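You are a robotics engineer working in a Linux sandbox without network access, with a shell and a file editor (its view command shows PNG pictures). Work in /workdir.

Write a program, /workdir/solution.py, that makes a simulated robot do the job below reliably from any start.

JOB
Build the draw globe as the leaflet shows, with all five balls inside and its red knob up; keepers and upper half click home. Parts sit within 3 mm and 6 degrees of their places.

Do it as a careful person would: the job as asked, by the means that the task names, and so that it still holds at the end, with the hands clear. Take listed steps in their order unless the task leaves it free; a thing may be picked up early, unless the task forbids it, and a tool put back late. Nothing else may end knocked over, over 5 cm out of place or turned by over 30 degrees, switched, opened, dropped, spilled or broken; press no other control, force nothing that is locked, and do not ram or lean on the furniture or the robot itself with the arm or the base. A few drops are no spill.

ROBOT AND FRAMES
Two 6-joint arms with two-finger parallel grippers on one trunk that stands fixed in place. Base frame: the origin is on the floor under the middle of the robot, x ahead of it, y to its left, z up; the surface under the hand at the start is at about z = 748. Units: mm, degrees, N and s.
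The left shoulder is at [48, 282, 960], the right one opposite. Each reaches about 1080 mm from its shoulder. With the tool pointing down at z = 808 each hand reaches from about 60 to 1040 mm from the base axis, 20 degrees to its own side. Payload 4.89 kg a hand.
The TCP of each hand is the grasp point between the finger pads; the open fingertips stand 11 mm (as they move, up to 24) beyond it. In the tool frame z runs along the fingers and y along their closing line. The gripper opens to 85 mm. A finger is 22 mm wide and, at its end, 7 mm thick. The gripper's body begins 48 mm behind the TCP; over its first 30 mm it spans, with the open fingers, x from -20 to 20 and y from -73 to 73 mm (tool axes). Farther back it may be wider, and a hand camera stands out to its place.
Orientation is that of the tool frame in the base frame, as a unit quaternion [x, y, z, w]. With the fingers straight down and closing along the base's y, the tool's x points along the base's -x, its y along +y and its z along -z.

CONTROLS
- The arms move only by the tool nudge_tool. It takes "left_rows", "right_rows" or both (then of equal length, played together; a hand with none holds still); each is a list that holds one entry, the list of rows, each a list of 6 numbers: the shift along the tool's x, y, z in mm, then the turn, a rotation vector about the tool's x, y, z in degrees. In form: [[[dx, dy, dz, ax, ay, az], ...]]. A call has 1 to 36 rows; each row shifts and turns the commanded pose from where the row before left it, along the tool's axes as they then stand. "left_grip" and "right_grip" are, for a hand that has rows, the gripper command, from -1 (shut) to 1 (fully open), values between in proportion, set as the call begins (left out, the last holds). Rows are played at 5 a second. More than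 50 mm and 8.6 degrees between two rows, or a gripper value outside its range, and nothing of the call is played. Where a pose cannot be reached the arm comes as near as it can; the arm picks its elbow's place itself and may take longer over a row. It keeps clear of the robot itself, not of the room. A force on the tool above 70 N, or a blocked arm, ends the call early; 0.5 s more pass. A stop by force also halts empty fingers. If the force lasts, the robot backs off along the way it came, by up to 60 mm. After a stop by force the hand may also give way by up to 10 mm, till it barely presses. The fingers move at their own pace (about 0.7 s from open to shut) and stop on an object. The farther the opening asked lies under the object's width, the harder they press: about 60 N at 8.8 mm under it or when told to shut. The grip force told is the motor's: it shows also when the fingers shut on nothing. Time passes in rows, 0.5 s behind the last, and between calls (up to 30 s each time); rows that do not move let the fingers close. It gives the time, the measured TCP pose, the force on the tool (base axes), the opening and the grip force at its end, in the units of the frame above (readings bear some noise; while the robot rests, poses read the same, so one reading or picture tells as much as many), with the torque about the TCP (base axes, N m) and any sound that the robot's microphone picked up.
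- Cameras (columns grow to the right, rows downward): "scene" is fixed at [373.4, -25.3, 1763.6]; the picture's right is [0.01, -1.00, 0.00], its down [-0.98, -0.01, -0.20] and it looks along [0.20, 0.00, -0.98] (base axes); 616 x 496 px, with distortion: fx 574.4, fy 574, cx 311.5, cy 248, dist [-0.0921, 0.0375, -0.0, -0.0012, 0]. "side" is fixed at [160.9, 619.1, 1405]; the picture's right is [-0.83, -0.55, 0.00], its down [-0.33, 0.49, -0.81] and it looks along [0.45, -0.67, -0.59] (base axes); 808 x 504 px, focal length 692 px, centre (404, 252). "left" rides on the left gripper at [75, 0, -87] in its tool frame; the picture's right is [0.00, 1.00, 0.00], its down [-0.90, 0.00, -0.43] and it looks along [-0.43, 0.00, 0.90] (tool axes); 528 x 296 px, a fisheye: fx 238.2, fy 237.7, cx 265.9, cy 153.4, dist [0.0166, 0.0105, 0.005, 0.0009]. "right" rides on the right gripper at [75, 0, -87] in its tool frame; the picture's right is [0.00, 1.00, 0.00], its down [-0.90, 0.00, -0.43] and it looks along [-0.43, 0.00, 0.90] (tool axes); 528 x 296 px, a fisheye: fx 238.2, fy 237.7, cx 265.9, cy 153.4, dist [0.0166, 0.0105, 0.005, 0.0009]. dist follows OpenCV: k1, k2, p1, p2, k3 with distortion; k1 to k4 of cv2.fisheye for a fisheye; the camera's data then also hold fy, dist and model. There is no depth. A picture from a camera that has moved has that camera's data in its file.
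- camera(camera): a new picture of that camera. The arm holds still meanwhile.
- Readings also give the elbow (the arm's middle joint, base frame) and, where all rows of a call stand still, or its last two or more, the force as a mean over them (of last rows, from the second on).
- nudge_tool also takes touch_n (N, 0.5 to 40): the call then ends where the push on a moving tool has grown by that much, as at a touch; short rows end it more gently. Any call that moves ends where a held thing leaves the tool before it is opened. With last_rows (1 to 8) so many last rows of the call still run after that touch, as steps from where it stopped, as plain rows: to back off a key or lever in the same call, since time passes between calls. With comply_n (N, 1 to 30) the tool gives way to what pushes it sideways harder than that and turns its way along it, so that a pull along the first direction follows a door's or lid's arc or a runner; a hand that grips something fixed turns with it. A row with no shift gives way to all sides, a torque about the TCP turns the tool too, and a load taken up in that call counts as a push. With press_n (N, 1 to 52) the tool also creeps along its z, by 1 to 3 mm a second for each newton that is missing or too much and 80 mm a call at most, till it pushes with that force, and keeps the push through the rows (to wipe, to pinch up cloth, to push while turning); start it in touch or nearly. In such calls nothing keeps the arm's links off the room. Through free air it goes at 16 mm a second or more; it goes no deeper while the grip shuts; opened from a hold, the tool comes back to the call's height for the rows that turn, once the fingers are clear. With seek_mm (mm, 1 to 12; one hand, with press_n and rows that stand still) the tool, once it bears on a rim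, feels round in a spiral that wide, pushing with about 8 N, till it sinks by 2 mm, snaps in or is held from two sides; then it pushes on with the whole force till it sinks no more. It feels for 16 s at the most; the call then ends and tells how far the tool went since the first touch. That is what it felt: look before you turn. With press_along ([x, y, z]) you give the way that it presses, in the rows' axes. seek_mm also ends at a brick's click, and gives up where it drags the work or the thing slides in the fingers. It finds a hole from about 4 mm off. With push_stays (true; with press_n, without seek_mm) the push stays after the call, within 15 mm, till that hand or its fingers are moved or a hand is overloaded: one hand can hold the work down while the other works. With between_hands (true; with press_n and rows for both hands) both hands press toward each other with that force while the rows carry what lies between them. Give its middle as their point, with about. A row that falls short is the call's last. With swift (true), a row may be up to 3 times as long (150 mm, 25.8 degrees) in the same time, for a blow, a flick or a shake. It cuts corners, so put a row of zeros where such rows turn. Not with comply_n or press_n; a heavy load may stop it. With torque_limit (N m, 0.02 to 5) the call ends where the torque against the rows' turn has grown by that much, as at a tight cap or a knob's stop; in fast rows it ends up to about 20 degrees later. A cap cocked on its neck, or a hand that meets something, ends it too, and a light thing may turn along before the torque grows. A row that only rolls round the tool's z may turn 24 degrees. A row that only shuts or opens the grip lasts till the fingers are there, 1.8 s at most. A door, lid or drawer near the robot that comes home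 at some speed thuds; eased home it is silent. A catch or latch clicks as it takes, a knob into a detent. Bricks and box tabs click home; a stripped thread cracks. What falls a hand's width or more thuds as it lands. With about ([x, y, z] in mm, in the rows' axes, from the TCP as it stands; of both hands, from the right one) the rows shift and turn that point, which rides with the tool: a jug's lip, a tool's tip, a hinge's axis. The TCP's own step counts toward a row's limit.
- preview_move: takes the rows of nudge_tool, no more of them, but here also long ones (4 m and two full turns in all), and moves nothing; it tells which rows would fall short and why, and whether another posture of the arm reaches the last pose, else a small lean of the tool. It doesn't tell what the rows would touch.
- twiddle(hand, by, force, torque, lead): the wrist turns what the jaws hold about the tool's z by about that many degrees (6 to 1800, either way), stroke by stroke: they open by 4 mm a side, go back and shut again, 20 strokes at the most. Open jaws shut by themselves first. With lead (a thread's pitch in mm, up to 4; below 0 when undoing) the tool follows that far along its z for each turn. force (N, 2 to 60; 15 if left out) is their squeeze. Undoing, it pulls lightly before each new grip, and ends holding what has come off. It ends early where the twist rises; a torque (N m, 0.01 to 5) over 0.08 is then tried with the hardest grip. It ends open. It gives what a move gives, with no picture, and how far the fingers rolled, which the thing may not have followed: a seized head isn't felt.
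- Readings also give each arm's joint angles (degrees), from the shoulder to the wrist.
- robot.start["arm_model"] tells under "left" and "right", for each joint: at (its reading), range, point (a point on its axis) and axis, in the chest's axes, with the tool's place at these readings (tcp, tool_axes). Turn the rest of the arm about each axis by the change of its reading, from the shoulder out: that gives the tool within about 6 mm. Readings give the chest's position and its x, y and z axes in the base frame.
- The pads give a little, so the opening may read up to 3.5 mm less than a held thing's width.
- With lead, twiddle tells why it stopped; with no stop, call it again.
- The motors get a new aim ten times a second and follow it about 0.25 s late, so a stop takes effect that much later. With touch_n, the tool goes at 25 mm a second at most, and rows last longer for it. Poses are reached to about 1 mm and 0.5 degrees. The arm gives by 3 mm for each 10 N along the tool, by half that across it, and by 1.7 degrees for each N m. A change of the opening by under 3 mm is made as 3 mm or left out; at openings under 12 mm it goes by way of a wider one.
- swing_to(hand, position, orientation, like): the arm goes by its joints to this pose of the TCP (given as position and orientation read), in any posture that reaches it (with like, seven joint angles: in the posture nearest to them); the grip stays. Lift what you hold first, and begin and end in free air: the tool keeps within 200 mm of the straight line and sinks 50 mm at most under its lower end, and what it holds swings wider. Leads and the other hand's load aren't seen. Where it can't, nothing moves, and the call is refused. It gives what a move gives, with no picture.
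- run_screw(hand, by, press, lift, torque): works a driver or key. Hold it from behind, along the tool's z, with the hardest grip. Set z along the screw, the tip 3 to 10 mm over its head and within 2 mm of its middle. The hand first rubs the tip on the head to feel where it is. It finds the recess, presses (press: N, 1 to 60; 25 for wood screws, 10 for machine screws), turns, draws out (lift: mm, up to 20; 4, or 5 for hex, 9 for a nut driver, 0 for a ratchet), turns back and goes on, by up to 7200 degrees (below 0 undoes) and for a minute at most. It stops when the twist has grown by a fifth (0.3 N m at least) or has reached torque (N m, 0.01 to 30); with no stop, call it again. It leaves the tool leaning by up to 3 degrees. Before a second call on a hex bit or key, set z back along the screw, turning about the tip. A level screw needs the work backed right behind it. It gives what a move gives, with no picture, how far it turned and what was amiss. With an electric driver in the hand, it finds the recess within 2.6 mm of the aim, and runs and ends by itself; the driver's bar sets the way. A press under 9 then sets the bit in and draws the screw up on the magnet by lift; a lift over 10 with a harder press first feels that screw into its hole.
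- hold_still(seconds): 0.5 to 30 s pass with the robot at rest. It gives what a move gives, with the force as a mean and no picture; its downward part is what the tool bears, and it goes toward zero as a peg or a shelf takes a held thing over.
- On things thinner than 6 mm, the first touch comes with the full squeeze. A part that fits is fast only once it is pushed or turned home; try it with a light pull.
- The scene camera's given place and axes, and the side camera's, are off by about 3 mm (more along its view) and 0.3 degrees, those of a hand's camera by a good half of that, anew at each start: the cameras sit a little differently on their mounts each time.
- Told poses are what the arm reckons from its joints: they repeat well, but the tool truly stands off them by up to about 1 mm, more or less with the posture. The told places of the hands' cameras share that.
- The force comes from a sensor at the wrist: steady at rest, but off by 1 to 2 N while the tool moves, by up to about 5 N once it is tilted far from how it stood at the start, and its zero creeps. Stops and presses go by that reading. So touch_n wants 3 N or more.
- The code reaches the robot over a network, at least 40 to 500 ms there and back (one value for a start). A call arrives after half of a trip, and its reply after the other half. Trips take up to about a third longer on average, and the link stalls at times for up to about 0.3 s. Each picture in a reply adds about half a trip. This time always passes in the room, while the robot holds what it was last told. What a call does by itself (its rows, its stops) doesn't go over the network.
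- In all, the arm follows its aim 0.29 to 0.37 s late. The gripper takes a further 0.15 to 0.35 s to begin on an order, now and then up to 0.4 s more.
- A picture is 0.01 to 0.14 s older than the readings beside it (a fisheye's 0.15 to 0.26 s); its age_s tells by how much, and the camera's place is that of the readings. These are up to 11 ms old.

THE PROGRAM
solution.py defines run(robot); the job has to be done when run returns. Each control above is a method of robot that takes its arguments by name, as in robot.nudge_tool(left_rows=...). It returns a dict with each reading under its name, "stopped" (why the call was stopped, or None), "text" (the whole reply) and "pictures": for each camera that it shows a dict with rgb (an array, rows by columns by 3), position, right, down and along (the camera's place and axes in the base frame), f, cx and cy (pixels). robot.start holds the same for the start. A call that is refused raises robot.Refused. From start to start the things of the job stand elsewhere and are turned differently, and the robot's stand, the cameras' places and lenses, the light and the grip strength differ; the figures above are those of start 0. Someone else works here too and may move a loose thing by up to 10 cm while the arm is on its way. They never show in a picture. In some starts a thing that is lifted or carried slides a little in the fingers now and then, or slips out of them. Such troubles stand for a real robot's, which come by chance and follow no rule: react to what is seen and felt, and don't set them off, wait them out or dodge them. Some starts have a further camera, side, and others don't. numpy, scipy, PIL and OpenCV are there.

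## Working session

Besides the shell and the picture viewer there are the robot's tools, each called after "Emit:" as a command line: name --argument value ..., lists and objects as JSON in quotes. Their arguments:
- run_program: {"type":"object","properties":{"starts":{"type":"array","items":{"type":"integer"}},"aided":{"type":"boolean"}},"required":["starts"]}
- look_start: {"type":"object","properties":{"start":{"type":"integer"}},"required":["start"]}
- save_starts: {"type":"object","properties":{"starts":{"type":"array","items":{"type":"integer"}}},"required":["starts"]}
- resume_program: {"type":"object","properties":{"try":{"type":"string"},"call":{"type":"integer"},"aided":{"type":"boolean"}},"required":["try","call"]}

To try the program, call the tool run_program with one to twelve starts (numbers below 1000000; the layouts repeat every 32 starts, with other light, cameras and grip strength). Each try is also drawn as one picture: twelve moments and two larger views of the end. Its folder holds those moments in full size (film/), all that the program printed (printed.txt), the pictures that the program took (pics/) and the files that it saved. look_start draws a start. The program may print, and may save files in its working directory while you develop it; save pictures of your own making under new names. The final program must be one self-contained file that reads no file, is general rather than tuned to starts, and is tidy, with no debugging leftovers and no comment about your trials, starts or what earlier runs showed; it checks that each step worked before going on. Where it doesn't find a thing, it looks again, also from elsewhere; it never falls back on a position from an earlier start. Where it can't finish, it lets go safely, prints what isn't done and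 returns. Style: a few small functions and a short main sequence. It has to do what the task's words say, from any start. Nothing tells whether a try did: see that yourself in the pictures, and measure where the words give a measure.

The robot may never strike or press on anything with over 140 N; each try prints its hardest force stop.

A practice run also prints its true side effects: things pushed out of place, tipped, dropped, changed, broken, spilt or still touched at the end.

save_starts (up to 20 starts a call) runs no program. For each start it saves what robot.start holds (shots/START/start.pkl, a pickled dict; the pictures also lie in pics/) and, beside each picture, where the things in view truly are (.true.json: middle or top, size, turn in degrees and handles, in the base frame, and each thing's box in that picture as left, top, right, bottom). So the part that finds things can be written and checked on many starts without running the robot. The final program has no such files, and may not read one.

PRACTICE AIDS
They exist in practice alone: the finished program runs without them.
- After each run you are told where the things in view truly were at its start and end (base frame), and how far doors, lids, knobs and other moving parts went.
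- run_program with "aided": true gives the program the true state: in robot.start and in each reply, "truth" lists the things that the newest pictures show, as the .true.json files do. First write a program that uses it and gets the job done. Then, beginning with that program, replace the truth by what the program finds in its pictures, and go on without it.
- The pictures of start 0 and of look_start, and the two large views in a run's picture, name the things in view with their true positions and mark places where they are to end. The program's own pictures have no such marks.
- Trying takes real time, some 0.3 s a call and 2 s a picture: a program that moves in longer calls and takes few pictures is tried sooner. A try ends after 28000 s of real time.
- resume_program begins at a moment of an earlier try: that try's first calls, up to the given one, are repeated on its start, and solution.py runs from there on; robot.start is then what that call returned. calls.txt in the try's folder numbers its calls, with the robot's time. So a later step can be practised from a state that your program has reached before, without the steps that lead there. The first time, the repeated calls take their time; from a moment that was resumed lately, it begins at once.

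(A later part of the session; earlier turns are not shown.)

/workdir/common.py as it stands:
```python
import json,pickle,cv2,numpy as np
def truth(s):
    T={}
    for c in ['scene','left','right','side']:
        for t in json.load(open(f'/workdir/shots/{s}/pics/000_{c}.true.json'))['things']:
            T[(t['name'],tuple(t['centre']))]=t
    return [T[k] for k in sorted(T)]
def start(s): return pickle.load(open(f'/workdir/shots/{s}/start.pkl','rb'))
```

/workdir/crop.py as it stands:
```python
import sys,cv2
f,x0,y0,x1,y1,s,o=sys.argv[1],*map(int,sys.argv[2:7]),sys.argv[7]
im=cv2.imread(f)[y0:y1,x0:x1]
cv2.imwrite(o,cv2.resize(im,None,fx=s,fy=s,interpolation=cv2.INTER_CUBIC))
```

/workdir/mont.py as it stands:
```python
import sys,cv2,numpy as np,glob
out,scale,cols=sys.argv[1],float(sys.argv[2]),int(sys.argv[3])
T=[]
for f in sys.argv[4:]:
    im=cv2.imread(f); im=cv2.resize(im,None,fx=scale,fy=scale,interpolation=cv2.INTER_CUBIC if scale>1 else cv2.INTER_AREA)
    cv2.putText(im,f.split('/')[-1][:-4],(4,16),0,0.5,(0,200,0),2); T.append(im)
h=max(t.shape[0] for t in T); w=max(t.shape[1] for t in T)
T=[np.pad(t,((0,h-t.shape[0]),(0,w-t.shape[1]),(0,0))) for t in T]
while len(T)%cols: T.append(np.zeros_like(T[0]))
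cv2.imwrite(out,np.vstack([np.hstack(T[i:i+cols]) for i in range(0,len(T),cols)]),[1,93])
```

```bash
mkdir -p /workdir/src; cd /workdir
cat > src/a_geometry.py <<'E'
"""Builds the draw globe: finds each part with the hand cameras, plans a grasp and fits it."""
import itertools

import cv2
import numpy as np
from scipy import ndimage
from scipy.spatial.transform import Rotation

X, Y, Z = np.eye(3)
inv = np.linalg.inv


# ------------------------------------------------------------------ poses and solids

def pose(at=(0, 0, 0), turn=(0, 0, 0)):
    """A 4x4 pose from a place (mm) and a rotation vector (degrees)."""
    matrix = np.eye(4)
    matrix[:3, :3] = Rotation.from_rotvec(turn, degrees=True).as_matrix()
    matrix[:3, 3] = at
    return matrix


def turned(axis, degrees):
    return pose(turn=axis * degrees)


def turn_of(matrix):
    return Rotation.from_matrix(matrix[:3, :3]).as_rotvec(degrees=True)


def carry(frame, points):
    return points @ frame[:3, :3].T + frame[:3, 3]


def length(vectors):
    return np.sqrt(np.einsum('...i,...i->...', vectors, vectors))


def unit(vectors):
    return vectors / np.maximum(length(vectors), 1e-9)[..., None]


def box(x, y, z, frame=np.eye(4)):
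    """A block; each extent is a (low, high) pair or a width about the middle."""
    spans = np.array([s if np.ndim(s) else (-s / 2, s / 2) for s in (x, y, z)], float)
    return 'box', frame @ pose(spans.mean(1)), np.diff(spans)[:, 0] / 2


def rod(radius, span, frame=np.eye(4)):
    """A cylinder along the frame's z."""
    return ('rod',) + box(2 * radius, 2 * radius, span, frame)[1:]


def ball(radius, at=(0, 0, 0)):
    return 'ball', pose(at), np.full(3, float(radius))


def solid_distance(solid, points):
    kind, frame, half = solid
    local = (points - frame[:3, 3]) @ frame[:3, :3]
    if kind == 'ball':
        return length(local) - half[0]
    if kind == 'rod':
        local[..., 0] = local[..., 1] = length(local[..., :2])
    over = np.abs(local) - half
    inside = np.minimum(np.maximum(np.maximum(over[..., 0], over[..., 1]), over[..., 2]), 0)
    return length(np.maximum(over[..., kind == 'rod':], 0)) + inside


def solid_edges(solid, step):
    """Points on a solid's edges: rows of place, tangent and the two faces' normals."""
    kind, frame, half = solid
    rows = []
    if kind == 'box':
        for (t, a, b), i, j in itertools.product([(X, Y, Z), (Y, Z, X), (Z, X, Y)], (-1, 1), (-1, 1)):
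            count = max(2, round(2 * half @ t / step))
            rows += [[(t * ((2 * k + 1) / count - 1) + i * a + j * b) * half, t, i * a, j * b]
                     for k in range(count)]
    if kind == 'rod':
        for angle, i in itertools.product(np.arange(0, 2 * np.pi, step / half[0]), (-1, 1)):
            out = X * np.cos(angle) + Y * np.sin(angle)
            rows.append([(out + i * Z) * half, np.cross(Z, out), out, i * Z])
    rows = np.reshape(rows, (-1, 4, 3)) @ frame[:3, :3].T
    rows[:, 0] += frame[:3, 3]
    return rows


def solid_skin(solid, step):
    """Points on a solid's curved faces: rows of place and normal."""
    kind, frame, half = solid
    rows = np.zeros((0, 2, 3))
    if kind == 'rod':
        count = max(2, round(2 * half[2] / step))
        angle, height = np.meshgrid(np.arange(36) * np.pi / 18, (2 * np.arange(count) + 1) / count - 1)
        out = np.stack([np.cos(angle), np.sin(angle), 0 * angle], -1).reshape(-1, 3)
        rows = np.stack([(out + height.reshape(-1, 1) * Z) * half, out], 1)
    if kind == 'ball':
        height = np.linspace(-1, 1, 400)
        angle, across = np.arange(400) * 2.39996, np.sqrt(1 - height ** 2)
        out = np.stack([across * np.cos(angle), across * np.sin(angle), height], 1)
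        rows = np.stack([out * half, out], 1)
    rows = rows @ frame[:3, :3].T
    rows[:, 0] += frame[:3, 3]
    return rows


class Shape:
    """Solids less holes. `marks` only add edges; `bulk` only takes up room (glass, margins)."""

    def __init__(self, solids, holes=(), marks=(), bulk=(), step=3.0):
        self.solids, self.holes, self.bulk = list(solids), list(holes), list(bulk)
        self.marks, self.step = list(marks), step
        corners = np.array(list(itertools.product((-1, 1), repeat=3)))
        corners = np.vstack([carry(frame, corners * half) for _, frame, half in self.solids + self.bulk])
        self.bounds = box(*zip(corners.min(0), corners.max(0)))

    def distance(self, points, with_bulk=False):
        solids = self.solids + self.bulk * with_bulk
        result = np.min([solid_distance(s, points) for s in solids], 0, initial=1e4)
        for hole in self.holes:
            result = np.maximum(result, -solid_distance(hole, points))
        return result

    @functools.cached_property
    def creases(self):
        rows = np.vstack([solid_edges(s, self.step) for s in self.solids + self.holes])
        filled = sum(self.distance(rows[:, 0] + 0.1 * (i * rows[:, 2] + j * rows[:, 3])) < 0
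                     for i in (-1, 1) for j in (-1, 1))
        marked = [solid_edges(s, self.step) for s in self.marks]
        return np.vstack([rows[filled % 2 == 1]] + marked)[:, :2]

    @functools.cached_property
    def skin(self):
        rows = np.vstack([solid_skin(s, self.step) for s in self.solids])
        return rows[np.abs(self.distance(rows[:, 0])) < 0.05]


class Thing:
    def __init__(self, shape, where):
        self.shape, self.pose = shape, where

    def distance(self, points, with_bulk=False, reach=40):
        """Distance from the thing; beyond `reach` that from its bounding box will do."""
        local = carry(inv(self.pose), points)
        result = solid_distance(self.shape.bounds, local)
        near = result < reach
        if near.any():
            result[near] = self.shape.distance(local[near], with_bulk)
        return result


def distance(things, points, with_bulk=False):
    result = np.full(points.shape[:-1], 1e4)
    for thing in things:
        result = np.minimum(result, thing.distance(points, with_bulk))
    return result
E
sed -i 's/^import itertools/import functools\nimport itertools/' src/a_geometry.py
cat > dev.py <<'E'
import json,glob,os,cv2,numpy as np
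def load(*names):
    g={}
    for n in names:
        f=glob.glob(f'/workdir/src/{n}*.py')[0]
        exec(compile(open(f).read(),f,'exec'),g)
    return g
def pic(path):
    p=json.load(open(path[:-4]+'.json')); p['rgb']=cv2.imread(path)[:,:,::-1].copy()
    for k in('position','right','down','along'): p[k]=np.array(p[k])
    return p
E
cat > solution.py <<'E'
import numpy as np, time, pickle
from scipy.spatial.transform import Rotation as Rot
A=np.array
CAM_P=A([75,0,-87.]); CAM_R=A([[0,1,0],[-0.9026,0,-0.4304],[-0.4304,0,0.9026]]).T
def unit(v): v=A(v,float); return v/np.linalg.norm(v)
LOG=[]
class Bot:
    def __init__(s,r): s.r=r; s.last=r.start
    def pose(s,h): return A(s.last[h+'_position']),Rot.from_quat(s.last[h+'_orientation']).as_matrix()
    def go(s,h,p,R,step=45,still=2,**k):
        p0,R0=s.pose(h); rv=Rot.from_matrix(R0.T@R).as_rotvec(degrees=True)
        n=int(max(1,np.ceil(np.linalg.norm(p-p0)/step),np.ceil(np.linalg.norm(rv)/8)))
        rows=[];Rc=R0
        for i in range(n):
            rows.append([*(Rc.T@(p-p0)/n),*(rv/n)]); Rc=Rc@Rot.from_rotvec(rv/n,degrees=True).as_matrix()
        rows+=[[0]*6]*still
        s.last=s.r.nudge_tool(**{h+'_rows':[[list(map(float,r)) for r in rows]]},**k)
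        p1,R1=s.pose(h)
        print(h,n,'t',s.last['t'],'err',np.round(p1-p,1),np.round(Rot.from_matrix(R1.T@R).as_rotvec(degrees=True),2),s.last['stopped'],s.last[h+'_contact_force'])
    def view(s,h,target,dist,az,tilt,tag):
        # tool spun by az, camera axis tilted by tilt from the vertical
        R=Rot.from_euler('z',az,degrees=True).as_matrix()@np.diag([-1.,1,-1])@Rot.from_euler('y',25.5-tilt,degrees=True).as_matrix()
        p=A(target)-dist*(R@CAM_R)[:,2]-R@CAM_P
        p0,R0=s.pose(h)
        if np.linalg.norm(p-p0)>130 and min(p[2],p0[2])<900:
            s.go(h,A([*p0[:2],max(930,p0[2])]),R0,still=0); s.go(h,A([*p[:2],max(930,p[2])]),R,still=0)
        s.go(h,p,R); r=s.r.camera(camera=h); q=r['pictures'][h]
        print('   cam',tag,np.round(s.pose(h)[1].T@(q['position']-s.pose(h)[0]),1),[k for k in r if k!='pictures'][:6])
        LOG.append((tag,h,q,s.pose(h),r.get('truth')))
def run(robot):
    b=Bot(robot); print(robot.start['truth'][:2])
    D=np.diag([-1.,1,-1])
    b.go('right',A([450,-480,1100.]),D)
    V=lambda *a:b.view('left',*a)
    for az,t in((0,10),(60,30),(-60,30),(0,45)): V([640,30,764],230,az,t,'base')
    for az,t in((0,10),(50,25),(-50,25),(0,45)): V([705,238,800],190,az,t,'lower')
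    for az,t in((0,15),(70,35),(-70,35),(0,45),(140,30)): V([531,355,748],165,az,t,'keeper')
    for az,t in((0,15),(70,35),(-70,35)): V([560,238,755],230,az,t,'tray')
    for az,t in((0,40),(60,40),(-60,40),(120,40),(-120,40)): V([529,109,815],205,az,t,'upright')
    for az,t in((0,15),(0,40),(50,35),(-50,35)): V([749,99,761],185,az,t,'wheel')
    for az,t in((0,15),(50,35),(-50,35),(0,45)): V([706,-158,785],200,az,t,'upper')
    for az,t in((0,15),(60,35),(-60,35)): V([560,-120,755],280,az,t,'tray2')
    pickle.dump(LOG,open('log.pkl','wb'))
E
```

```text
(no output)
```

Emit:
run_program --starts '[12]' --aided true

```text
start 12: the program ran to its end; ended at 149 s after 81 calls; force stops 0; side effects: none; picture: runs/004_start12/film.png
truly, at the start (base frame, mm): draw globe base middle [640.0, 30.0, 752.0], turned -90.0 degrees; forked upright middle [529.0, 109.0, 799.0], turned 58.0 degrees; forked upright middle [453.0, -35.0, 799.0], turned 100.0 degrees; lower globe half middle [705.0, 238.0, 779.0], turned -90.0 degrees; number ball middle [532.0, -220.0, 755.0], turned 66.0 degrees; number ball middle [526.0, -11.0, 747.0], turned -168.0 degrees; number ball middle [451.0, -273.0, 747.0], turned 34.0 degrees; number ball middle [505.0, -21.0, 747.0], turned -41.0 degrees; number ball middle [740.0, 12.0, 747.0], turned 52.0 degrees; hand wheel middle [749.0, 99.0, 761.0], turned -179.0 degrees; axle keeper middle [531.0, 355.0, 748.0], turned 59.0 degrees; axle keeper middle [461.0, 97.0, 748.0], turned -142.0 degrees; upper globe half middle [706.0, -158.0, 785.0], turned -165.0 degrees; batter funnel middle [705.0, -415.0, 800.0], turned -90.0 degrees; drip catcher middle [580.0, -380.0, 761.0], turned -90.0 degrees; thumb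 nut middle [510.0, -380.0, 756.0], turned -90.0 degrees
truly, at the end (base frame, mm): draw globe base middle [640.0, 30.0, 752.0], turned -90.0 degrees; forked upright middle [529.0, 109.0, 799.0], turned 58.0 degrees; forked upright middle [453.0, -35.0, 799.0], turned 100.0 degrees; lower globe half middle [705.0, 238.0, 779.0], turned -90.0 degrees; number ball middle [532.0, -220.0, 755.0], turned 66.0 degrees; number ball middle [526.0, -11.0, 747.0], turned -168.0 degrees; number ball middle [451.0, -273.0, 747.0], turned 34.0 degrees; number ball middle [505.0, -21.0, 747.0], turned -41.0 degrees; number ball middle [740.0, 12.0, 747.0], turned 52.0 degrees; hand wheel middle [749.0, 99.0, 761.0], turned -179.0 degrees; axle keeper middle [531.0, 355.0, 748.0], turned 59.0 degrees; axle keeper middle [461.0, 97.0, 748.0], turned -142.0 degrees; upper globe half middle [706.0, -158.0, 785.0], turned -165.0 degrees; thumb nut middle [510.0, -455.0, 756.0], turned -90.0 degrees; thumb nut middle [510.0, -380.0, 756.0], turned -90.0 degrees; drip catcher middle [580.0, -380.0, 761.0], turned -90.0 degrees
07] None [0.2, 0.0, -0.7]
   cam upright [ 74.8  -1.  -86.5] ['stopped', 'text', 'taken', 'truth']
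left 23 t 96.9 err [-9.4 14.5 -0.1] [10.68  0.47 42.62] None [-0.1, 0.5, 0.1]
   cam upright [ 74.9   0.9 -86.7] ['stopped', 'text', 'taken', 'truth']
left 10 t 100.7 err [ 0.3  0.2 -0.2] [-0.15  0.01  0.02] None [0.3, -0.3, -0.2]
   cam upright [ 74.2   0.4 -86.9] ['stopped', 'text', 'taken', 'truth']
left 1 t 102.3 err [-0.1  0.1  0.2] [ 0.14 -0.05 -0.17] None [0.7, 0.0, -0.7]
left 16 t 106.4 err [-0.1 -0.9  0.2] [-0.12 -0.05  0.1 ] None [-0.1, 0.1, 0.2]
left 2 t 108.1 err [ 0.5  0.7 -0.2] [0.23 0.29 0.02] None [0.3, -0.2, 0.3]
   cam wheel [ 75.7  -0.6 -86.8] ['stopped', 'text', 'taken', 'truth']
left 4 t 110.7 err [-0.6 -0.6  0.2] [-0.11 -0.25  0.01] None [-0.5, 0.6, -0.5]
   cam wheel [ 75.1  -0.5 -87.1] ['stopped', 'text', 'taken', 'truth']
left 7 t 113.9 err [ 0.3 -0.1  0.3] [-0.05  0.36 -0.11] None [-0.5, 0.7, -0.4]
   cam wheel [ 75.9  -0.4 -86.8] ['stopped', 'text', 'taken', 'truth']
left 13 t 118.3 err [-0.1  0.6  0.2] [-0.04 -0.11  0.16] None [0.2, -0.1, -0.4]
   cam wheel [ 74.9  -0.6 -86.4] ['stopped', 'text', 'taken', 'truth']
left 3 t 120.3 err [ 0.2  0.1 -0.7] [0. 0. 0.] None [-0.2, 0.3, -0.8]
left 7 t 122.9 err [-1.4  9.2  1.3] [-0.52  0.74 -1.89] None [-0.1, 0.0, -0.2]
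left 2 t 124.6 err [0.4 0.5 0.3] [ 0.24  0.06 -0.09] None [0.1, 0.4, 0.2]
   cam upper [ 75.1  -1.  -86.4] ['stopped', 'text', 'taken', 'truth']
left 7 t 127.8 err [ 0.3  0.2 -0.2] [-0.05  0.1  -0.  ] None [-0.1, 0.4, -0.4]
   cam upper [ 75.8  -0.3 -87.1] ['stopped', 'text', 'taken', 'truth']
left 13 t 132.2 err [-0.3 -0.1 -0. ] [-0.04 -0.11  0.16] None [0.1, 0.1, -0.4]
   cam upper [ 74.7  -0.7 -86.6] ['stopped', 'text', 'taken', 'truth']
left 7 t 135.4 err [-0.2 -0.6 -0.2] [-0.36 -0.05 -0.05] None [-0.6, 0.8, -0.5]
   cam upper [ 75.6  -1.  -86.9] ['stopped', 'text', 'taken', 'truth']
left 2 t 137.2 err [ 0.1  0.2 -0.2] [-0.11  0.    0.02] None [-0.5, 0.7, -1.2]
left 4 t 138.9 err [ 0.  -0.6  1.3] [0.46 0.29 0.04] None [1.0, -0.4, -0.2]
left 1 t 140.5 err [-0.3  0.3 -0.4] [ 0.22 -0.28  0.14] None [0.4, -0.2, 0.3]
   cam tray2 [ 75.3  -0.9 -86.9] ['stopped', 'text', 'taken', 'truth']
left 8 t 143.9 err [-0.6 -0.6 -0.6] [-0.19 -0.21  0.09] None [0.2, 0.7, 0.1]
   cam tray2 [ 75.7  -0.3 -87.2] ['stopped', 'text', 'taken', 'truth']
left 16 t 148.8 err [0.9 0.1 0.3] [-0.13  0.12  0.19] None [0.1, 0.0, -0.4]
   cam tray2 [ 74.6  -0.8 -86.7] ['stopped', 'text', 'taken', 'truth']
```

```bash
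cd /workdir; head -c 900 runs/004_start12/printed.txt; ls runs/004_start12; python3 - <<'E'
import pickle,numpy as np,cv2
from scipy.spatial.transform import Rotation as Rot
L=pickle.load(open('runs/004_start12/log.pkl','rb'))
C0=np.array([[0,1,0],[-0.9026,0,-0.4304],[-0.4304,0,0.9026]]).T
D=[];E=[]
for i,(tag,h,q,(p,R),tr) in enumerate(L):
    C=np.stack([q['right'],q['down'],q['along']],1)
    d=q['position']-p-R@[75,0,-87]; e=Rot.from_matrix(C@(R@C0).T).as_rotvec(degrees=True)
    D.append(d);E.append(e)
    if i%3==0:print(i,tag,np.round(d,2),np.round(e,2))
    cv2.imwrite(f'v/g{i:02d}_{tag}.png',q['rgb'][:,:,::-1])
print(np.mean(D,0),np.std(D,0),np.mean(E,0),np.std(E,0))
E
python3 - <<'E'
import cv2,glob,numpy as np
fs=sorted(glob.glob('/workdir/v/g??_*.png'))
T=[]
for f in fs:
    if any(k in f for k in('keeper','upright','wheel','upper')):
        im=cv2.imread(f); r=45 if('keeper' in f or 'wheel' in f) else 90
        im=cv2.resize(im[153-r:153+r,266-r:266+r],(360,360),interpolation=cv2.INTER_CUBIC); cv2.putText(im,f[-14:-4],(4,16),0,0.5,(0,200,0),2);T.append(im)
T=T[:18]
cv2.imwrite('/workdir/v/a.jpg',np.vstack([np.hstack(T[i:i+5]+[np.zeros_like(T[0])]*(5-len(T[i:i+5]))) for i in range(0,18,5)]))
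E
```

```text
[{'name': 'draw globe base', 'centre': [640.0, 30.0, 752.0], 'size': [190.0, 110.0, 24.0], 'yaw': -90.0, 'tilt': 0, 'foot_top_z': [740.0, 764.0]}, {'name': 'forked upright', 'centre': [529.0, 109.0, 799.0], 'size': [14.0, 34.0, 118.0], 'yaw': 58.0, 'tilt': 0, 'foot_top_z': [740.0, 857.0]}]
right 9 t 3.0 err [0.6 0.4 0.1] [ 0.11  0.   -0.11] None [0.1, -0.1, 0.1]
left 1 t 4.2 err [0.  0.2 0. ] [0. 0. 0.] None [-0.2, 0.2, 0.0]
left 6 t 6.4 err [ 0.2 -0.6 -0.1] [ 0.11 -0.01  0.02] None [-0.1, -0.3, 0.2]
left 1 t 7.9 err [-0.2  0.8 -0.3] [ 0.11 -0.01  0.02] None [0.6, 0.0, 0.6]
   cam base [ 75.3  -0.7 -86.8] ['stopped', 'text', 'taken', 'truth']
left 8 t 11.3 err [-0.2 -0.3  0.9] [-0.06 -0.04  0.06] None [0.0, 0.5, 0.4]
   cam base [ 75.8   0.5 -86.8] ['stopped', 'text', 'taken', 'truth']
left 16 t 16.3 err [-0.5  0.1 -0.7] [-0.08  0.18 -0.06] None [0.4, -0.3, 0.0]
   cam base [ 74.7  -0.7 calls.txt
film
film.png
log.pkl
pics
printed.txt
solution.py
0 base [-0.3  -0.71 -0.09] [0.02 0.07 0.07]
3 base [-0.38 -0.72 -0.43] [ 0.01  0.05 -0.02]
6 lower [-0.71 -0.94 -0.3 ] [0.05 0.03 0.11]
9 keeper [-0.44 -0.9  -0.55] [0.04 0.06 0.02]
12 keeper [-0.49 -0.87 -0.32] [0.08 0.01 0.05]
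15 tray [-0.59 -1.05 -0.51] [0.03 0.04 0.12]
18 upright [-0.66 -0.78 -0.39] [ 0.01 -0.04  0.08]
21 wheel [-0.71 -0.63 -0.12] [-0.05  0.05  0.07]
24 wheel [-0.29 -0.56 -0.6 ] [-0.06  0.08 -0.03]
27 upper [-0.29 -0.76 -0.3 ] [-0.01  0.11  0.01]
30 tray2 [-0.12 -0.72  0.05] [0.01 0.09 0.03]
[-0.41585146 -0.81319592 -0.2709595 ] [0.18921498 0.20163153 0.17736625] [0.02302874 0.04610158 0.04991847] [0.04198624 0.04110514 0.05381088]
```

View /workdir/v/a.jpg

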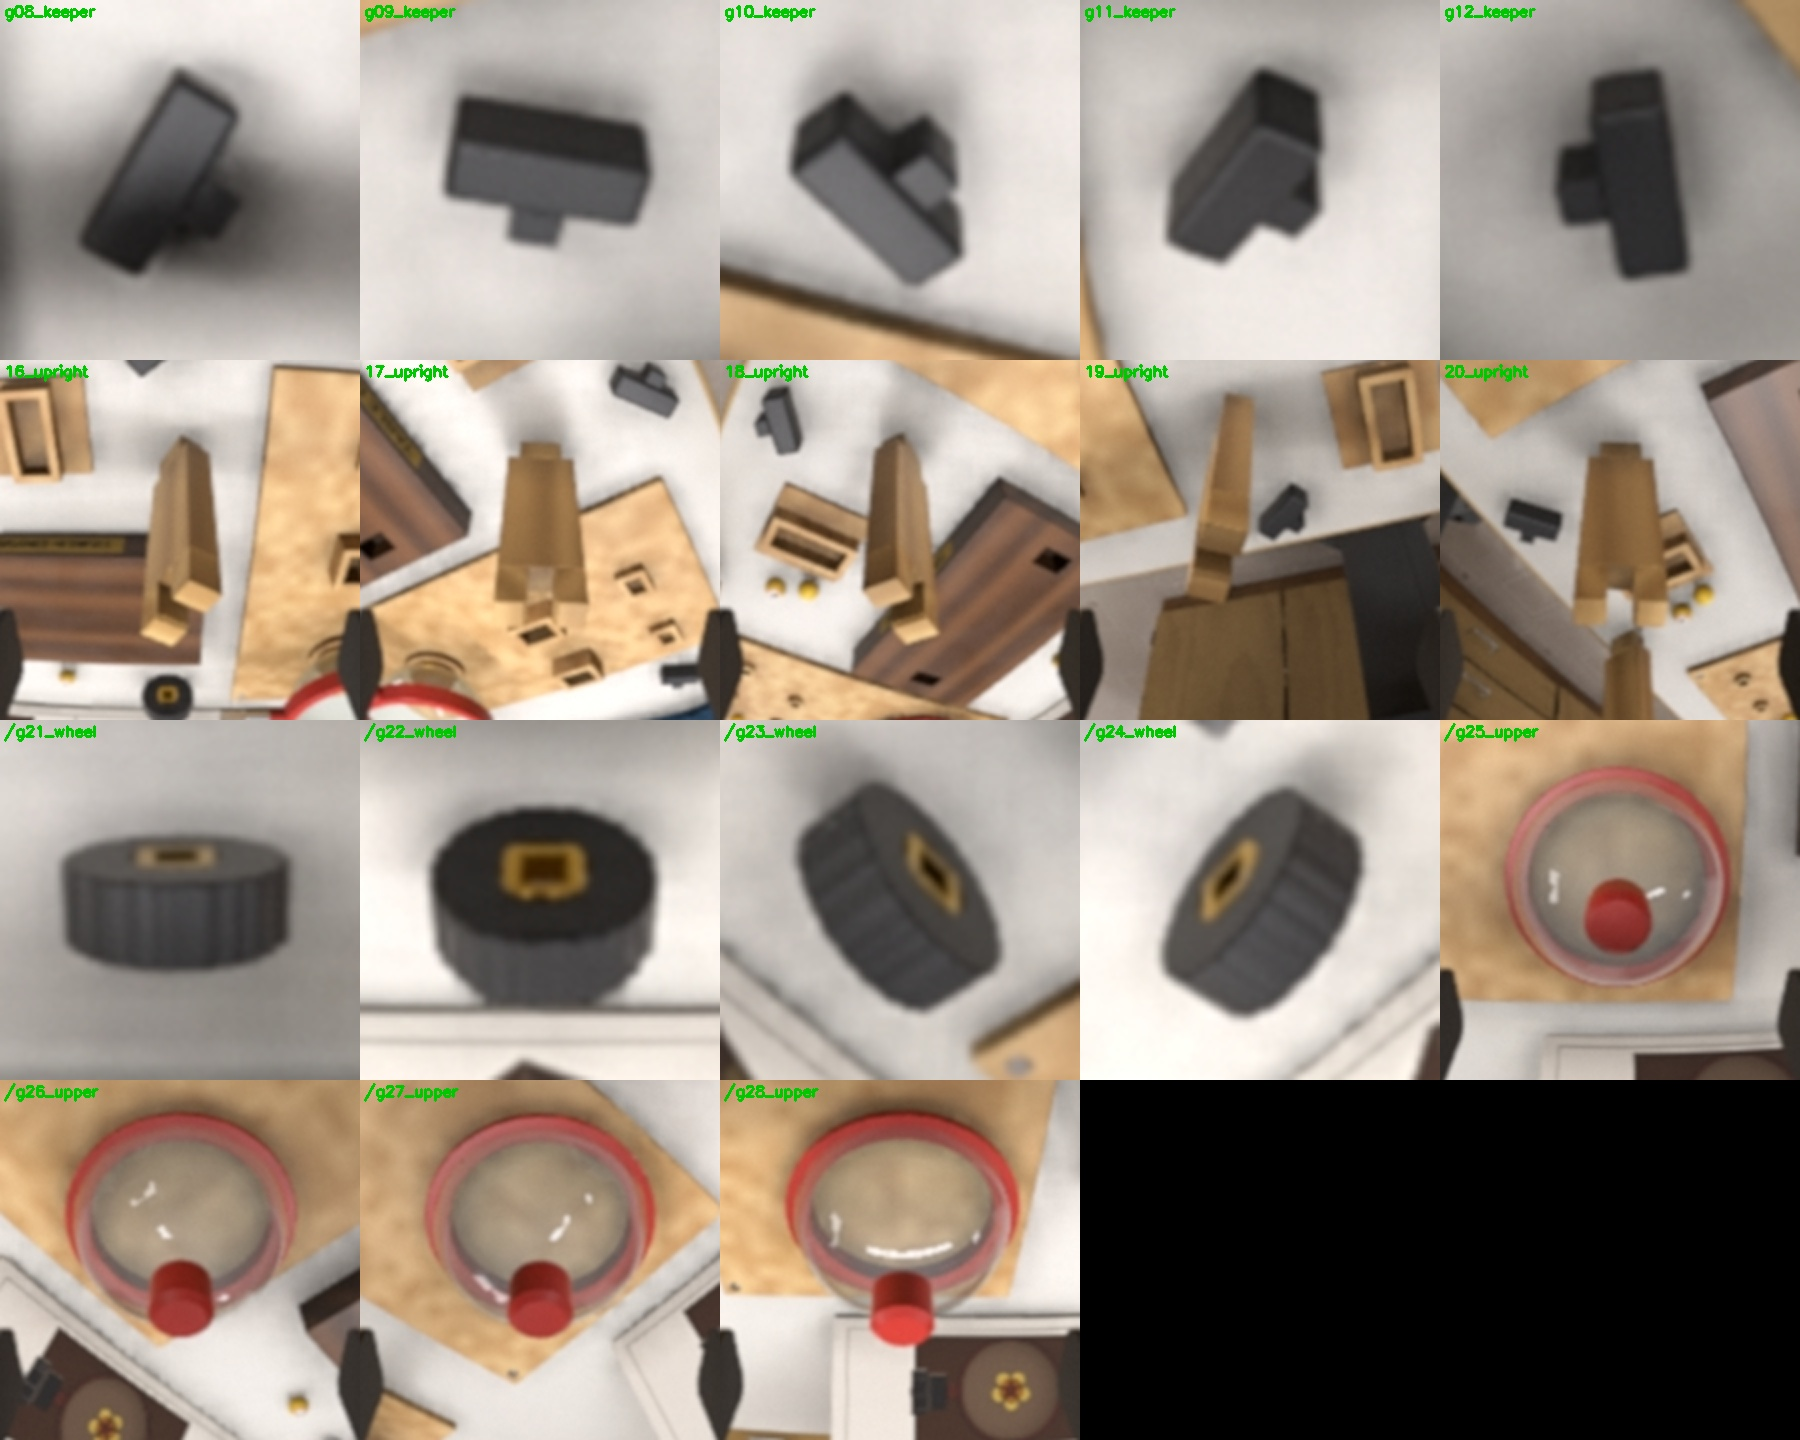

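```bash
cd /workdir; cat > src/c_vision.py <<'E'


# ------------------------------------------------------------------ pictures

class View:
    """A hand camera's picture, with the hand's own fingers as they stood in it."""

    def __init__(self, picture, mount, gap):
        told = np.eye(4)
        told[:3] = np.stack([picture[key] for key in ('right', 'down', 'along', 'position')], 1)
        self.tool = told @ inv(CAMERA_MOUNT)
        self.mount = mount
        self.hand = Thing(gripper_shape(round(gap)), self.tool)
        self.focal = np.array([picture['f'], picture['fy']])
        self.centre = np.array([picture['cx'], picture['cy']])
        self.lens = np.array(picture['dist'])
        self.rgb = cv2.GaussianBlur(picture['rgb'].astype(np.float32), (0, 0), 0.6)
        tones = np.log(self.rgb + 40)
        across, down = (cv2.Scharr(tones, -1, dx, 1 - dx, scale=1 / 32) for dx in (1, 0))
        self.tensor = np.stack([(across * across).mean(2), (across * down).mean(2), (down * down).mean(2)], -1)

    @property
    def camera(self):
        return self.tool @ self.mount

    def pixels(self, local):
        """Where points given in the camera's frame appear."""
        aside = length(local[..., :2]) + 1e-9
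        angle = np.arctan2(aside, local[..., 2])
        bent = angle * (1 + np.polyval([*self.lens[::-1], 0], angle ** 2))
        return local[..., :2] * (bent / aside)[..., None] * self.focal + self.centre

    def project(self, points):
        return self.pixels(carry(inv(self.camera), points))

    def within(self, pixels):
        size = np.array(self.rgb.shape[1::-1])
        return ((pixels > 2) & (pixels < size - 3)).all(-1) & (length(pixels - self.centre) < 262)

    def sees(self, points, things):
        """Which points lie in the picture with none of the things, nor the hand, before them."""
        seen = self.within(self.project(points))
        rays = self.camera[:3, 3] - points
        depth, rays = length(rays) - 25, unit(rays)
        gone = np.full(len(points), 0.7)
        for _ in range(40):
            active = np.flatnonzero(seen & (gone < depth))
            if not len(active):
                break
            room = distance([self.hand, *things], points[active] + gone[active, None] * rays[active])
            seen[active] = room > 0.02
            gone[active] += np.maximum(room, 0.3 * gone[active].clip(max=12))
        return seen

    def outline(self, thing, others=()):
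        """The thing's edges that show here, as places and tangents in its own frame."""
        eye = carry(inv(thing.pose), self.camera[:3, 3])
        skin = thing.shape.skin
        rays = unit(eye - skin[:, 0])
        rim = np.abs((rays * skin[:, 1]).sum(1)) < 0.087
        rims = np.stack([skin[rim, 0] + 0.05 * skin[rim, 1], np.cross(skin[rim, 1], rays[rim])], 1)
        edges = np.vstack([thing.shape.creases, rims])
        edges = edges[np.abs((unit(eye - edges[:, 0]) * edges[:, 1]).sum(1)) < 0.97]
        return edges[self.sees(carry(thing.pose, edges[:, 0]), [thing, *others])]

    def nearest_edges(self, spots, normals, spread):
        """How far along each normal the picture's edge lies (pixels), and how sure that is."""
        steps = np.arange(-np.ceil(5 * spread) - 1, np.ceil(5 * spread) + 2) / 2
        line = (spots[:, None] + steps[:, None] * normals[:, None]).astype(np.float32)
        tensor = cv2.remap(self.tensor, line, None, cv2.INTER_CUBIC)
        nx, ny = normals.T[..., None]
        facing = (tensor[..., 0] * nx * nx + 2 * tensor[..., 1] * nx * ny + tensor[..., 2] * ny * ny).clip(1e-9)
        total = np.maximum(tensor[..., 0] + tensor[..., 2], facing)
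        slope = np.sqrt(facing)
        before, here, after = slope[:, :-2], slope[:, 1:-1], slope[:, 2:]
        peak = (here > before) & (here >= after)
        offset = steps[1:-1] + peak * 0.25 * (before - after) / np.minimum(before - 2 * here + after, -1e-9)
        strength = (facing / (total + EDGE_CONTRAST ** 2))[:, 1:-1] ** 3
        weight = peak * strength * np.exp(-0.5 * (offset / spread) ** 2)
        vote = weight * np.sqrt(here)
        return (vote * offset).sum(1) / (vote.sum(1) + 1e-9), weight.max(1)


EDGE_CONTRAST = 0.015


def image_normals(view, placing, edges):
    """Pixels of the edges under a thing-to-camera placing, and the normals to them there."""
    spots = view.pixels(carry(placing, edges[:, 0]))
    along = unit(view.pixels(carry(placing, edges[:, 0] + 0.1 * edges[:, 1])) - spots)
    return spots, along[:, ::-1] * (1, -1)


def match_edges(sightings, slack, spreads):
    """Least-squares fit of parameters, each held near zero by its slack, to the pictures' edges.

    A sighting is (view, edges, placing), where placing(parameters) leads into the camera's frame.
    """
    values, nudges = np.zeros(len(slack)), 0.01 * np.eye(len(slack))
    for spread in spreads:
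        normal_matrix = np.diag(np.array(slack, float) ** -2)
        pull = -normal_matrix @ values
        for view, edges, placing in sightings:
            spots, normals = image_normals(view, placing(values), edges)
            offsets, weights = view.nearest_edges(spots, normals, spread)
            moved = view.pixels(np.array([carry(placing(values + n), edges[:, 0]) for n in nudges]))
            rates = ((moved - spots) * normals).sum(-1) / 0.01
            normal_matrix += rates * weights @ rates.T
            pull += rates @ (weights * offsets)
        values += np.linalg.solve(normal_matrix, pull)
    return values
E
cat > src/b_models.py <<'E'


# ------------------------------------------------------------------ the hand and the kit

CAMERA_MOUNT = pose((75, 0, -87), -25.5 * Y) @ turned(Z, 90)
ALONG_X = turned(Y, 90)


def fingertip(gap):
    """How far the fingertips stand beyond the TCP at this opening."""
    return np.sqrt(57.5 ** 2 - (gap / 2 - 5.5) ** 2) - 33


@functools.cache
def gripper_shape(gap):
    tip, pad = fingertip(gap), gap / 2
    solids = [rod(38, (-150, -63)), box(40, 60, (-70, -48))]
    for side in (np.eye(4), turned(Z, 180)):
        solids += [box(22, (pad, pad + 8), (tip - 37.5, tip), side),
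                   box(15, (pad + 8, pad + 14), (tip - 37.5, tip - 12), side),
                   box(40, (pad + 2, pad + 31), (tip - 60, tip - 37.5), side),
                   box(40, (10, pad + 31), (-85, tip - 52), side)]
    return Shape(solids)
E
cat > meas.py <<'E'
import pickle,sys
from dev import *
from scipy.spatial.transform import Rotation
globals().update(load('a_','b_','c_'))
L=pickle.load(open('runs/004_start12/log.pkl','rb'))
V=[View(q,CAMERA_MOUNT,85) for tag,h,q,_,_ in L]; TAG=[l[0] for l in L]
def overlay(thing,views,out,size=470,cols=4,pad=6,others=()):
    T=[]
    for v in views:
        e=v.outline(thing,others)
        if not len(e): continue
        uv=v.project(carry(thing.pose,e[:,0])); c=(uv.min(0)+uv.max(0))/2; r=(uv.max(0)-uv.min(0)).max()/2+pad
        s=size/2/r; M=np.array([[s,0,size/2-s*c[0]],[0,s,size/2-s*c[1]]])
        im=cv2.warpAffine((255*(v.rgb[:,:,::-1]/255)**0.75).clip(0,255).astype(np.uint8),M,(size,size),flags=cv2.INTER_CUBIC)
        for p in uv@M[:,:2].T+M[:,2]: cv2.circle(im,(int(p[0]*4),int(p[1]*4)),5,(0,255,0),-1,cv2.LINE_AA,2)
        T.append(im)
    while len(T)%cols: T.append(np.zeros_like(T[0]))
    im=np.vstack([np.hstack(T[i:i+cols]) for i in range(0,len(T),cols)])
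    if out: cv2.imwrite(out,im)
    return im
def dimfit(make,dims,T0,views,slack=(5,5,2,.1,.1,5),spreads=(2,2,1.5,1,1,.7,.7,.7,.7),dslack=3,mount=False,step=2):
    """fit pose and named dimensions; edges move with the solids they came from"""
    names=list(dims); d=np.array([dims[n] for n in names],float); T=T0.copy(); d0=d.copy()
    for spread in spreads:
        sh=make(**dict(zip(names,d))); th=Thing(sh,T)
        shs=[make(**dict(zip(names,d+0.05*e))) for e in np.eye(len(d))]
        n=6+len(d)+6; H=np.diag(np.array([*slack]+[dslack]*len(d)+([2,2,2,.3,.3,.3] if mount else [1e-4]*6),float)**-2); g=np.zeros(n); sc=[]
        g[6:6+len(d)]=(d0-d)/dslack**2
        for v in views:
            e=v.outline(th)
            if not len(e): continue
            P=inv(v.camera)@T; uv,nr=image_normals(v,P,e); off,w=v.nearest_edges(uv,nr,spread); sc.append(w)
            J=[]
            for k in np.eye(6)*.01: J.append(v.pixels(carry(inv(v.camera)@pose(T[:3,3]+k[:3],k[3:])@pose(-T[:3,3])@T,e[:,0])))
            allS=sh.solids+sh.holes+sh.marks
            D=np.array([np.abs(solid_distance(s,e[:,0].copy())) for s in allS])
            for s2 in shs:
                # motion of each edge point: least squares on the faces it lies on
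                A=np.tile(1e-4*np.eye(3),(len(e),1,1)); b=np.zeros((len(e),3))
                for i,(s,sn) in enumerate(zip(allS,s2.solids+s2.holes+s2.marks)):
                    on=D[i]<0.08; loc=carry(inv(s[1]),e[:,0]); newp=carry(sn[1],loc/s[2]*sn[2])-e[:,0]
                    if s[0]=='box': N=[(np.tile(s[1][:3,a],(len(e),1)),np.abs(np.abs(loc[:,a])-s[2][a])<.08) for a in range(3)]
                    elif s[0]=='rod': N=[(np.tile(s[1][:3,2],(len(e),1)),np.abs(np.abs(loc[:,2])-s[2][2])<.08),(unit(loc*[1,1,0])@s[1][:3,:3].T,np.abs(length(loc[:,:2])-s[2][0])<.08)]
                    else: N=[(unit(loc),on)]
                    for nn,m in N:
                        m=m&on; A+=m[:,None,None]*nn[:,:,None]*nn[:,None]; b+=(m*(nn*newp).sum(1))[:,None]*nn
                J.append(v.pixels(carry(P,e[:,0]+np.linalg.solve(A,b[...,None])[...,0]/5)))
            for k in np.eye(6)*.01: J.append(v.pixels(carry(inv(v.mount@pose(k[:3],k[3:]))@inv(v.tool)@T,e[:,0])))
            J=((np.array(J)-uv)*nr).sum(-1)/.01
            H+=J*w@J.T; g+=J@(w*off)
        x=np.linalg.solve(H,g); T=pose(T[:3,3]+x[:3],x[3:6])@pose(-T[:3,3])@T; d+=x[6:-6]
        if mount:
            m=views[0].mount@pose(x[-6:-3],x[-3:])
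            for v in V: v.mount=m
    print('pose',np.round(T[:3,3],2),np.round(turn_of(T),2),'score',np.concatenate(sc).mean().round(2),{n:round(float(a),1) for n,a in zip(names,d)})
    if mount: print('mount',np.round(m[:3,3]-CAMERA_MOUNT[:3,3],2),np.round(turn_of(inv(CAMERA_MOUNT)@m),2))
    return Thing(make(**dict(zip(names,d))),T)
def tagged(*t): return [v for v,a in zip(V,TAG) if a in t]
def base(mx=72,mw=14,ml=22,md=16,l=190,w=110,h=24): return Shape([box(l,w,(0,h))],[box((s*mx-mw/2,s*mx+mw/2),ml,(h-md,h+5)) for s in(-1,1)],step=3)
E
python3 - <<'E'
exec(open('/workdir/meas.py').read())
print(np.round(CAMERA_MOUNT,3))
t=dimfit(base,dict(mx=72,mw=14,ml=22),pose((640,30,740),-90*Z),V,mount=True,spreads=(3,3,2,2,1.5,1,1,.7,.7,.7))
t=dimfit(base,dict(mx=72,mw=14,ml=22,l=190,w=110,h=24,md=16),t.pose,V,mount=True,spreads=(1,1,.7,.7,.7))
pickle.dump(V[0].mount,open('v/mount12.pkl','wb'))
overlay(t,tagged('base'),'v/a.jpg',size=700,cols=2)
E
```

```text
[[  0.     -0.903  -0.431  75.   ]
 [  1.      0.      0.      0.   ]
 [  0.     -0.431   0.903 -87.   ]
 [  0.      0.      0.      1.   ]]
pose [639.28  29.27 738.43] [ -0.82   0.92 -90.03] score 0.6 {'mx': 73.2, 'mw': 14.4, 'ml': 23.2}
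mount [-0.68 -0.5   0.91] [-0.19  0.2   0.04]
pose [639.37  29.44 740.13] [ -0.36   0.36 -90.01] score 0.71 {'mx': 73.0, 'mw': 13.9, 'ml': 22.5, 'l': 189.3, 'w': 109.4, 'h': 21.8, 'md': 15.7}
mount [-0.24 -0.24  1.54] [-0.31  0.17  0.01]
```

View /workdir/v/a.jpg

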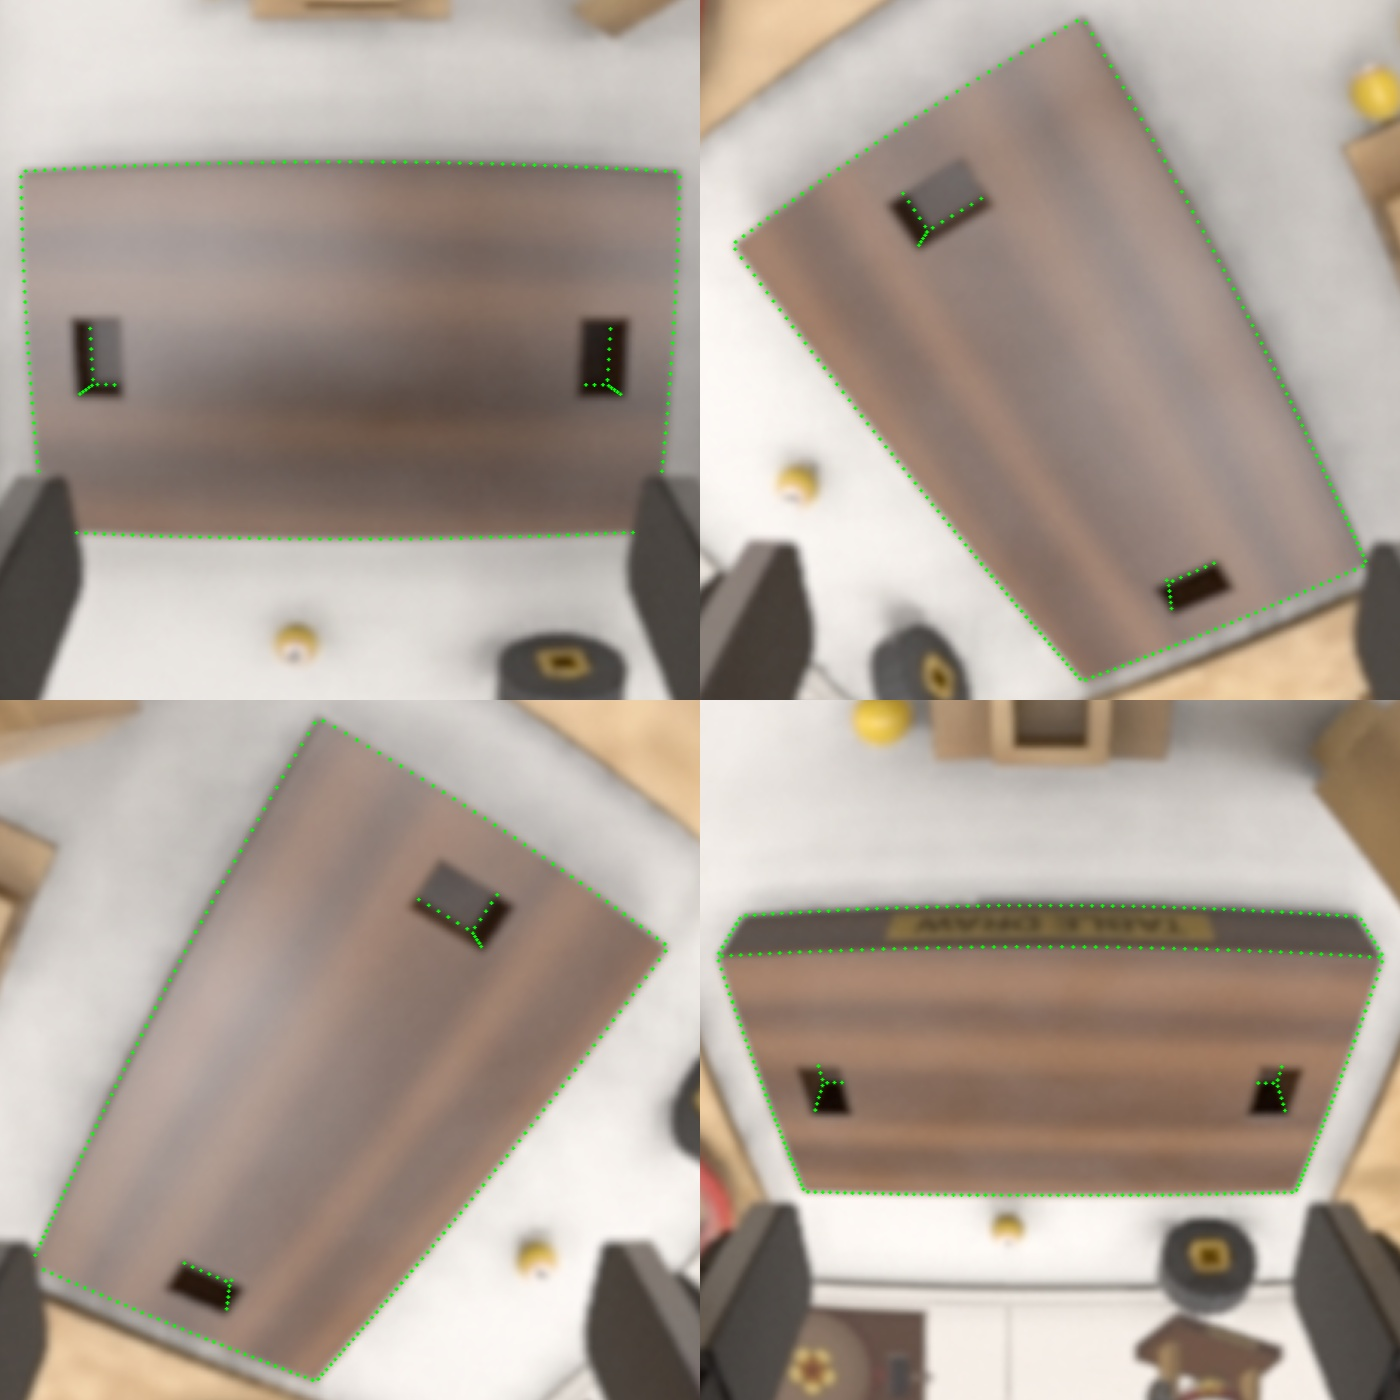

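```bash
cd /workdir; python3 - <<'E'
import re
s=open('src/c_vision.py').read()
s=s.replace("""        tones = np.log(self.rgb + 40)
        across, down = (cv2.Scharr(tones, -1, dx, 1 - dx, scale=1 / 32) for dx in (1, 0))
        self.tensor = np.stack([(across * across).mean(2), (across * down).mean(2), (down * down).mean(2)], -1)
""","""        across, down = (cv2.Scharr(self.rgb, -1, dx, 1 - dx, scale=1 / 32) for dx in (1, 0))
        faint = (EDGE_CONTRAST * (cv2.GaussianBlur(self.rgb, (0, 0), 2) + 40)) ** 2
        self.tensor = np.stack([across * across, across * down, down * down, faint], -1).mean(2)
""")
s=s.replace("(facing / (total + EDGE_CONTRAST ** 2))","(facing / (total + tensor[..., 3]))").replace("room > 0.02","room > -0.02")
open('src/c_vision.py','w').write(s)
s=open('meas.py').read().replace("(h-md,h+5)","(h-md,h)")
open('meas.py','w').write(s)
E
python3 - <<'E'
exec(open('/workdir/meas.py').read())
t=dimfit(base,dict(mx=73,mw=14,ml=22),pose((640,30,740),-90*Z),V,mount=True,spreads=(3,2,1,1,.7,.7),slack=(5,5,.01,.001,.001,5))
t=dimfit(base,dict(mx=73,mw=14,ml=22,l=190,w=110,h=24,md=16),t.pose,V,mount=True,spreads=(1,1,.7,.7,.7),slack=(5,5,.01,.001,.001,5))
# orthophoto of the bench
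def ortho(z,x0=380,x1=860,y0=-380,y1=420,s=2):
    gx,gy=np.meshgrid(np.arange(x1,x0,-1/s),np.arange(y1,y0,-1/s),indexing='ij'); P=np.stack([gx,gy,0*gx+z],-1)
    acc=0;W=1e-9
    for v in V:
        uv=v.project(P).astype(np.float32); r=unit(v.camera[:3,3]-P)
        w=v.within(uv)*~((uv[...,1]>180)&(np.abs(uv[...,0]-266)>65))*(uv[...,1]<275)*r[...,2]**16/length(v.camera[:3,3]-P)**2
        acc=acc+cv2.remap(v.rgb,uv,None,cv2.INTER_LINEAR)*w[...,None];W=W+w
    im=(acc/W[...,None])[:,:,::-1].astype(np.uint8).copy()
    for x in range(400,860,50): cv2.putText(im,str(x),(0,(x1-x)*s),0,.5,(255,0,0),1); cv2.line(im,(0,(x1-x)*s),(5000,(x1-x)*s),(255,160,160),1)
    for y in range(-350,420,50): cv2.putText(im,str(y),((y1-y)*s,15),0,.5,(255,0,0),1); cv2.line(im,((y1-y)*s,0),((y1-y)*s,5000),(255,160,160),1)
    return im
cv2.imwrite('v/a.jpg',ortho(750))
E
```

```text
pose [639.5   29.31 739.96] [ -0.     0.   -90.01] score 0.64 {'mx': 72.9, 'mw': 13.9, 'ml': 22.6}
mount [-0.7  -0.22 -0.05] [-0.22  0.14  0.02]
pose [639.39  29.44 739.95] [ -0.   0. -90.] score 0.71 {'mx': 72.9, 'mw': 14.1, 'ml': 22.6, 'l': 189.5, 'w': 109.4, 'h': 22.7, 'md': 16.9}
mount [-0.19 -0.16  1.36] [-0.33  0.15  0.  ]
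```

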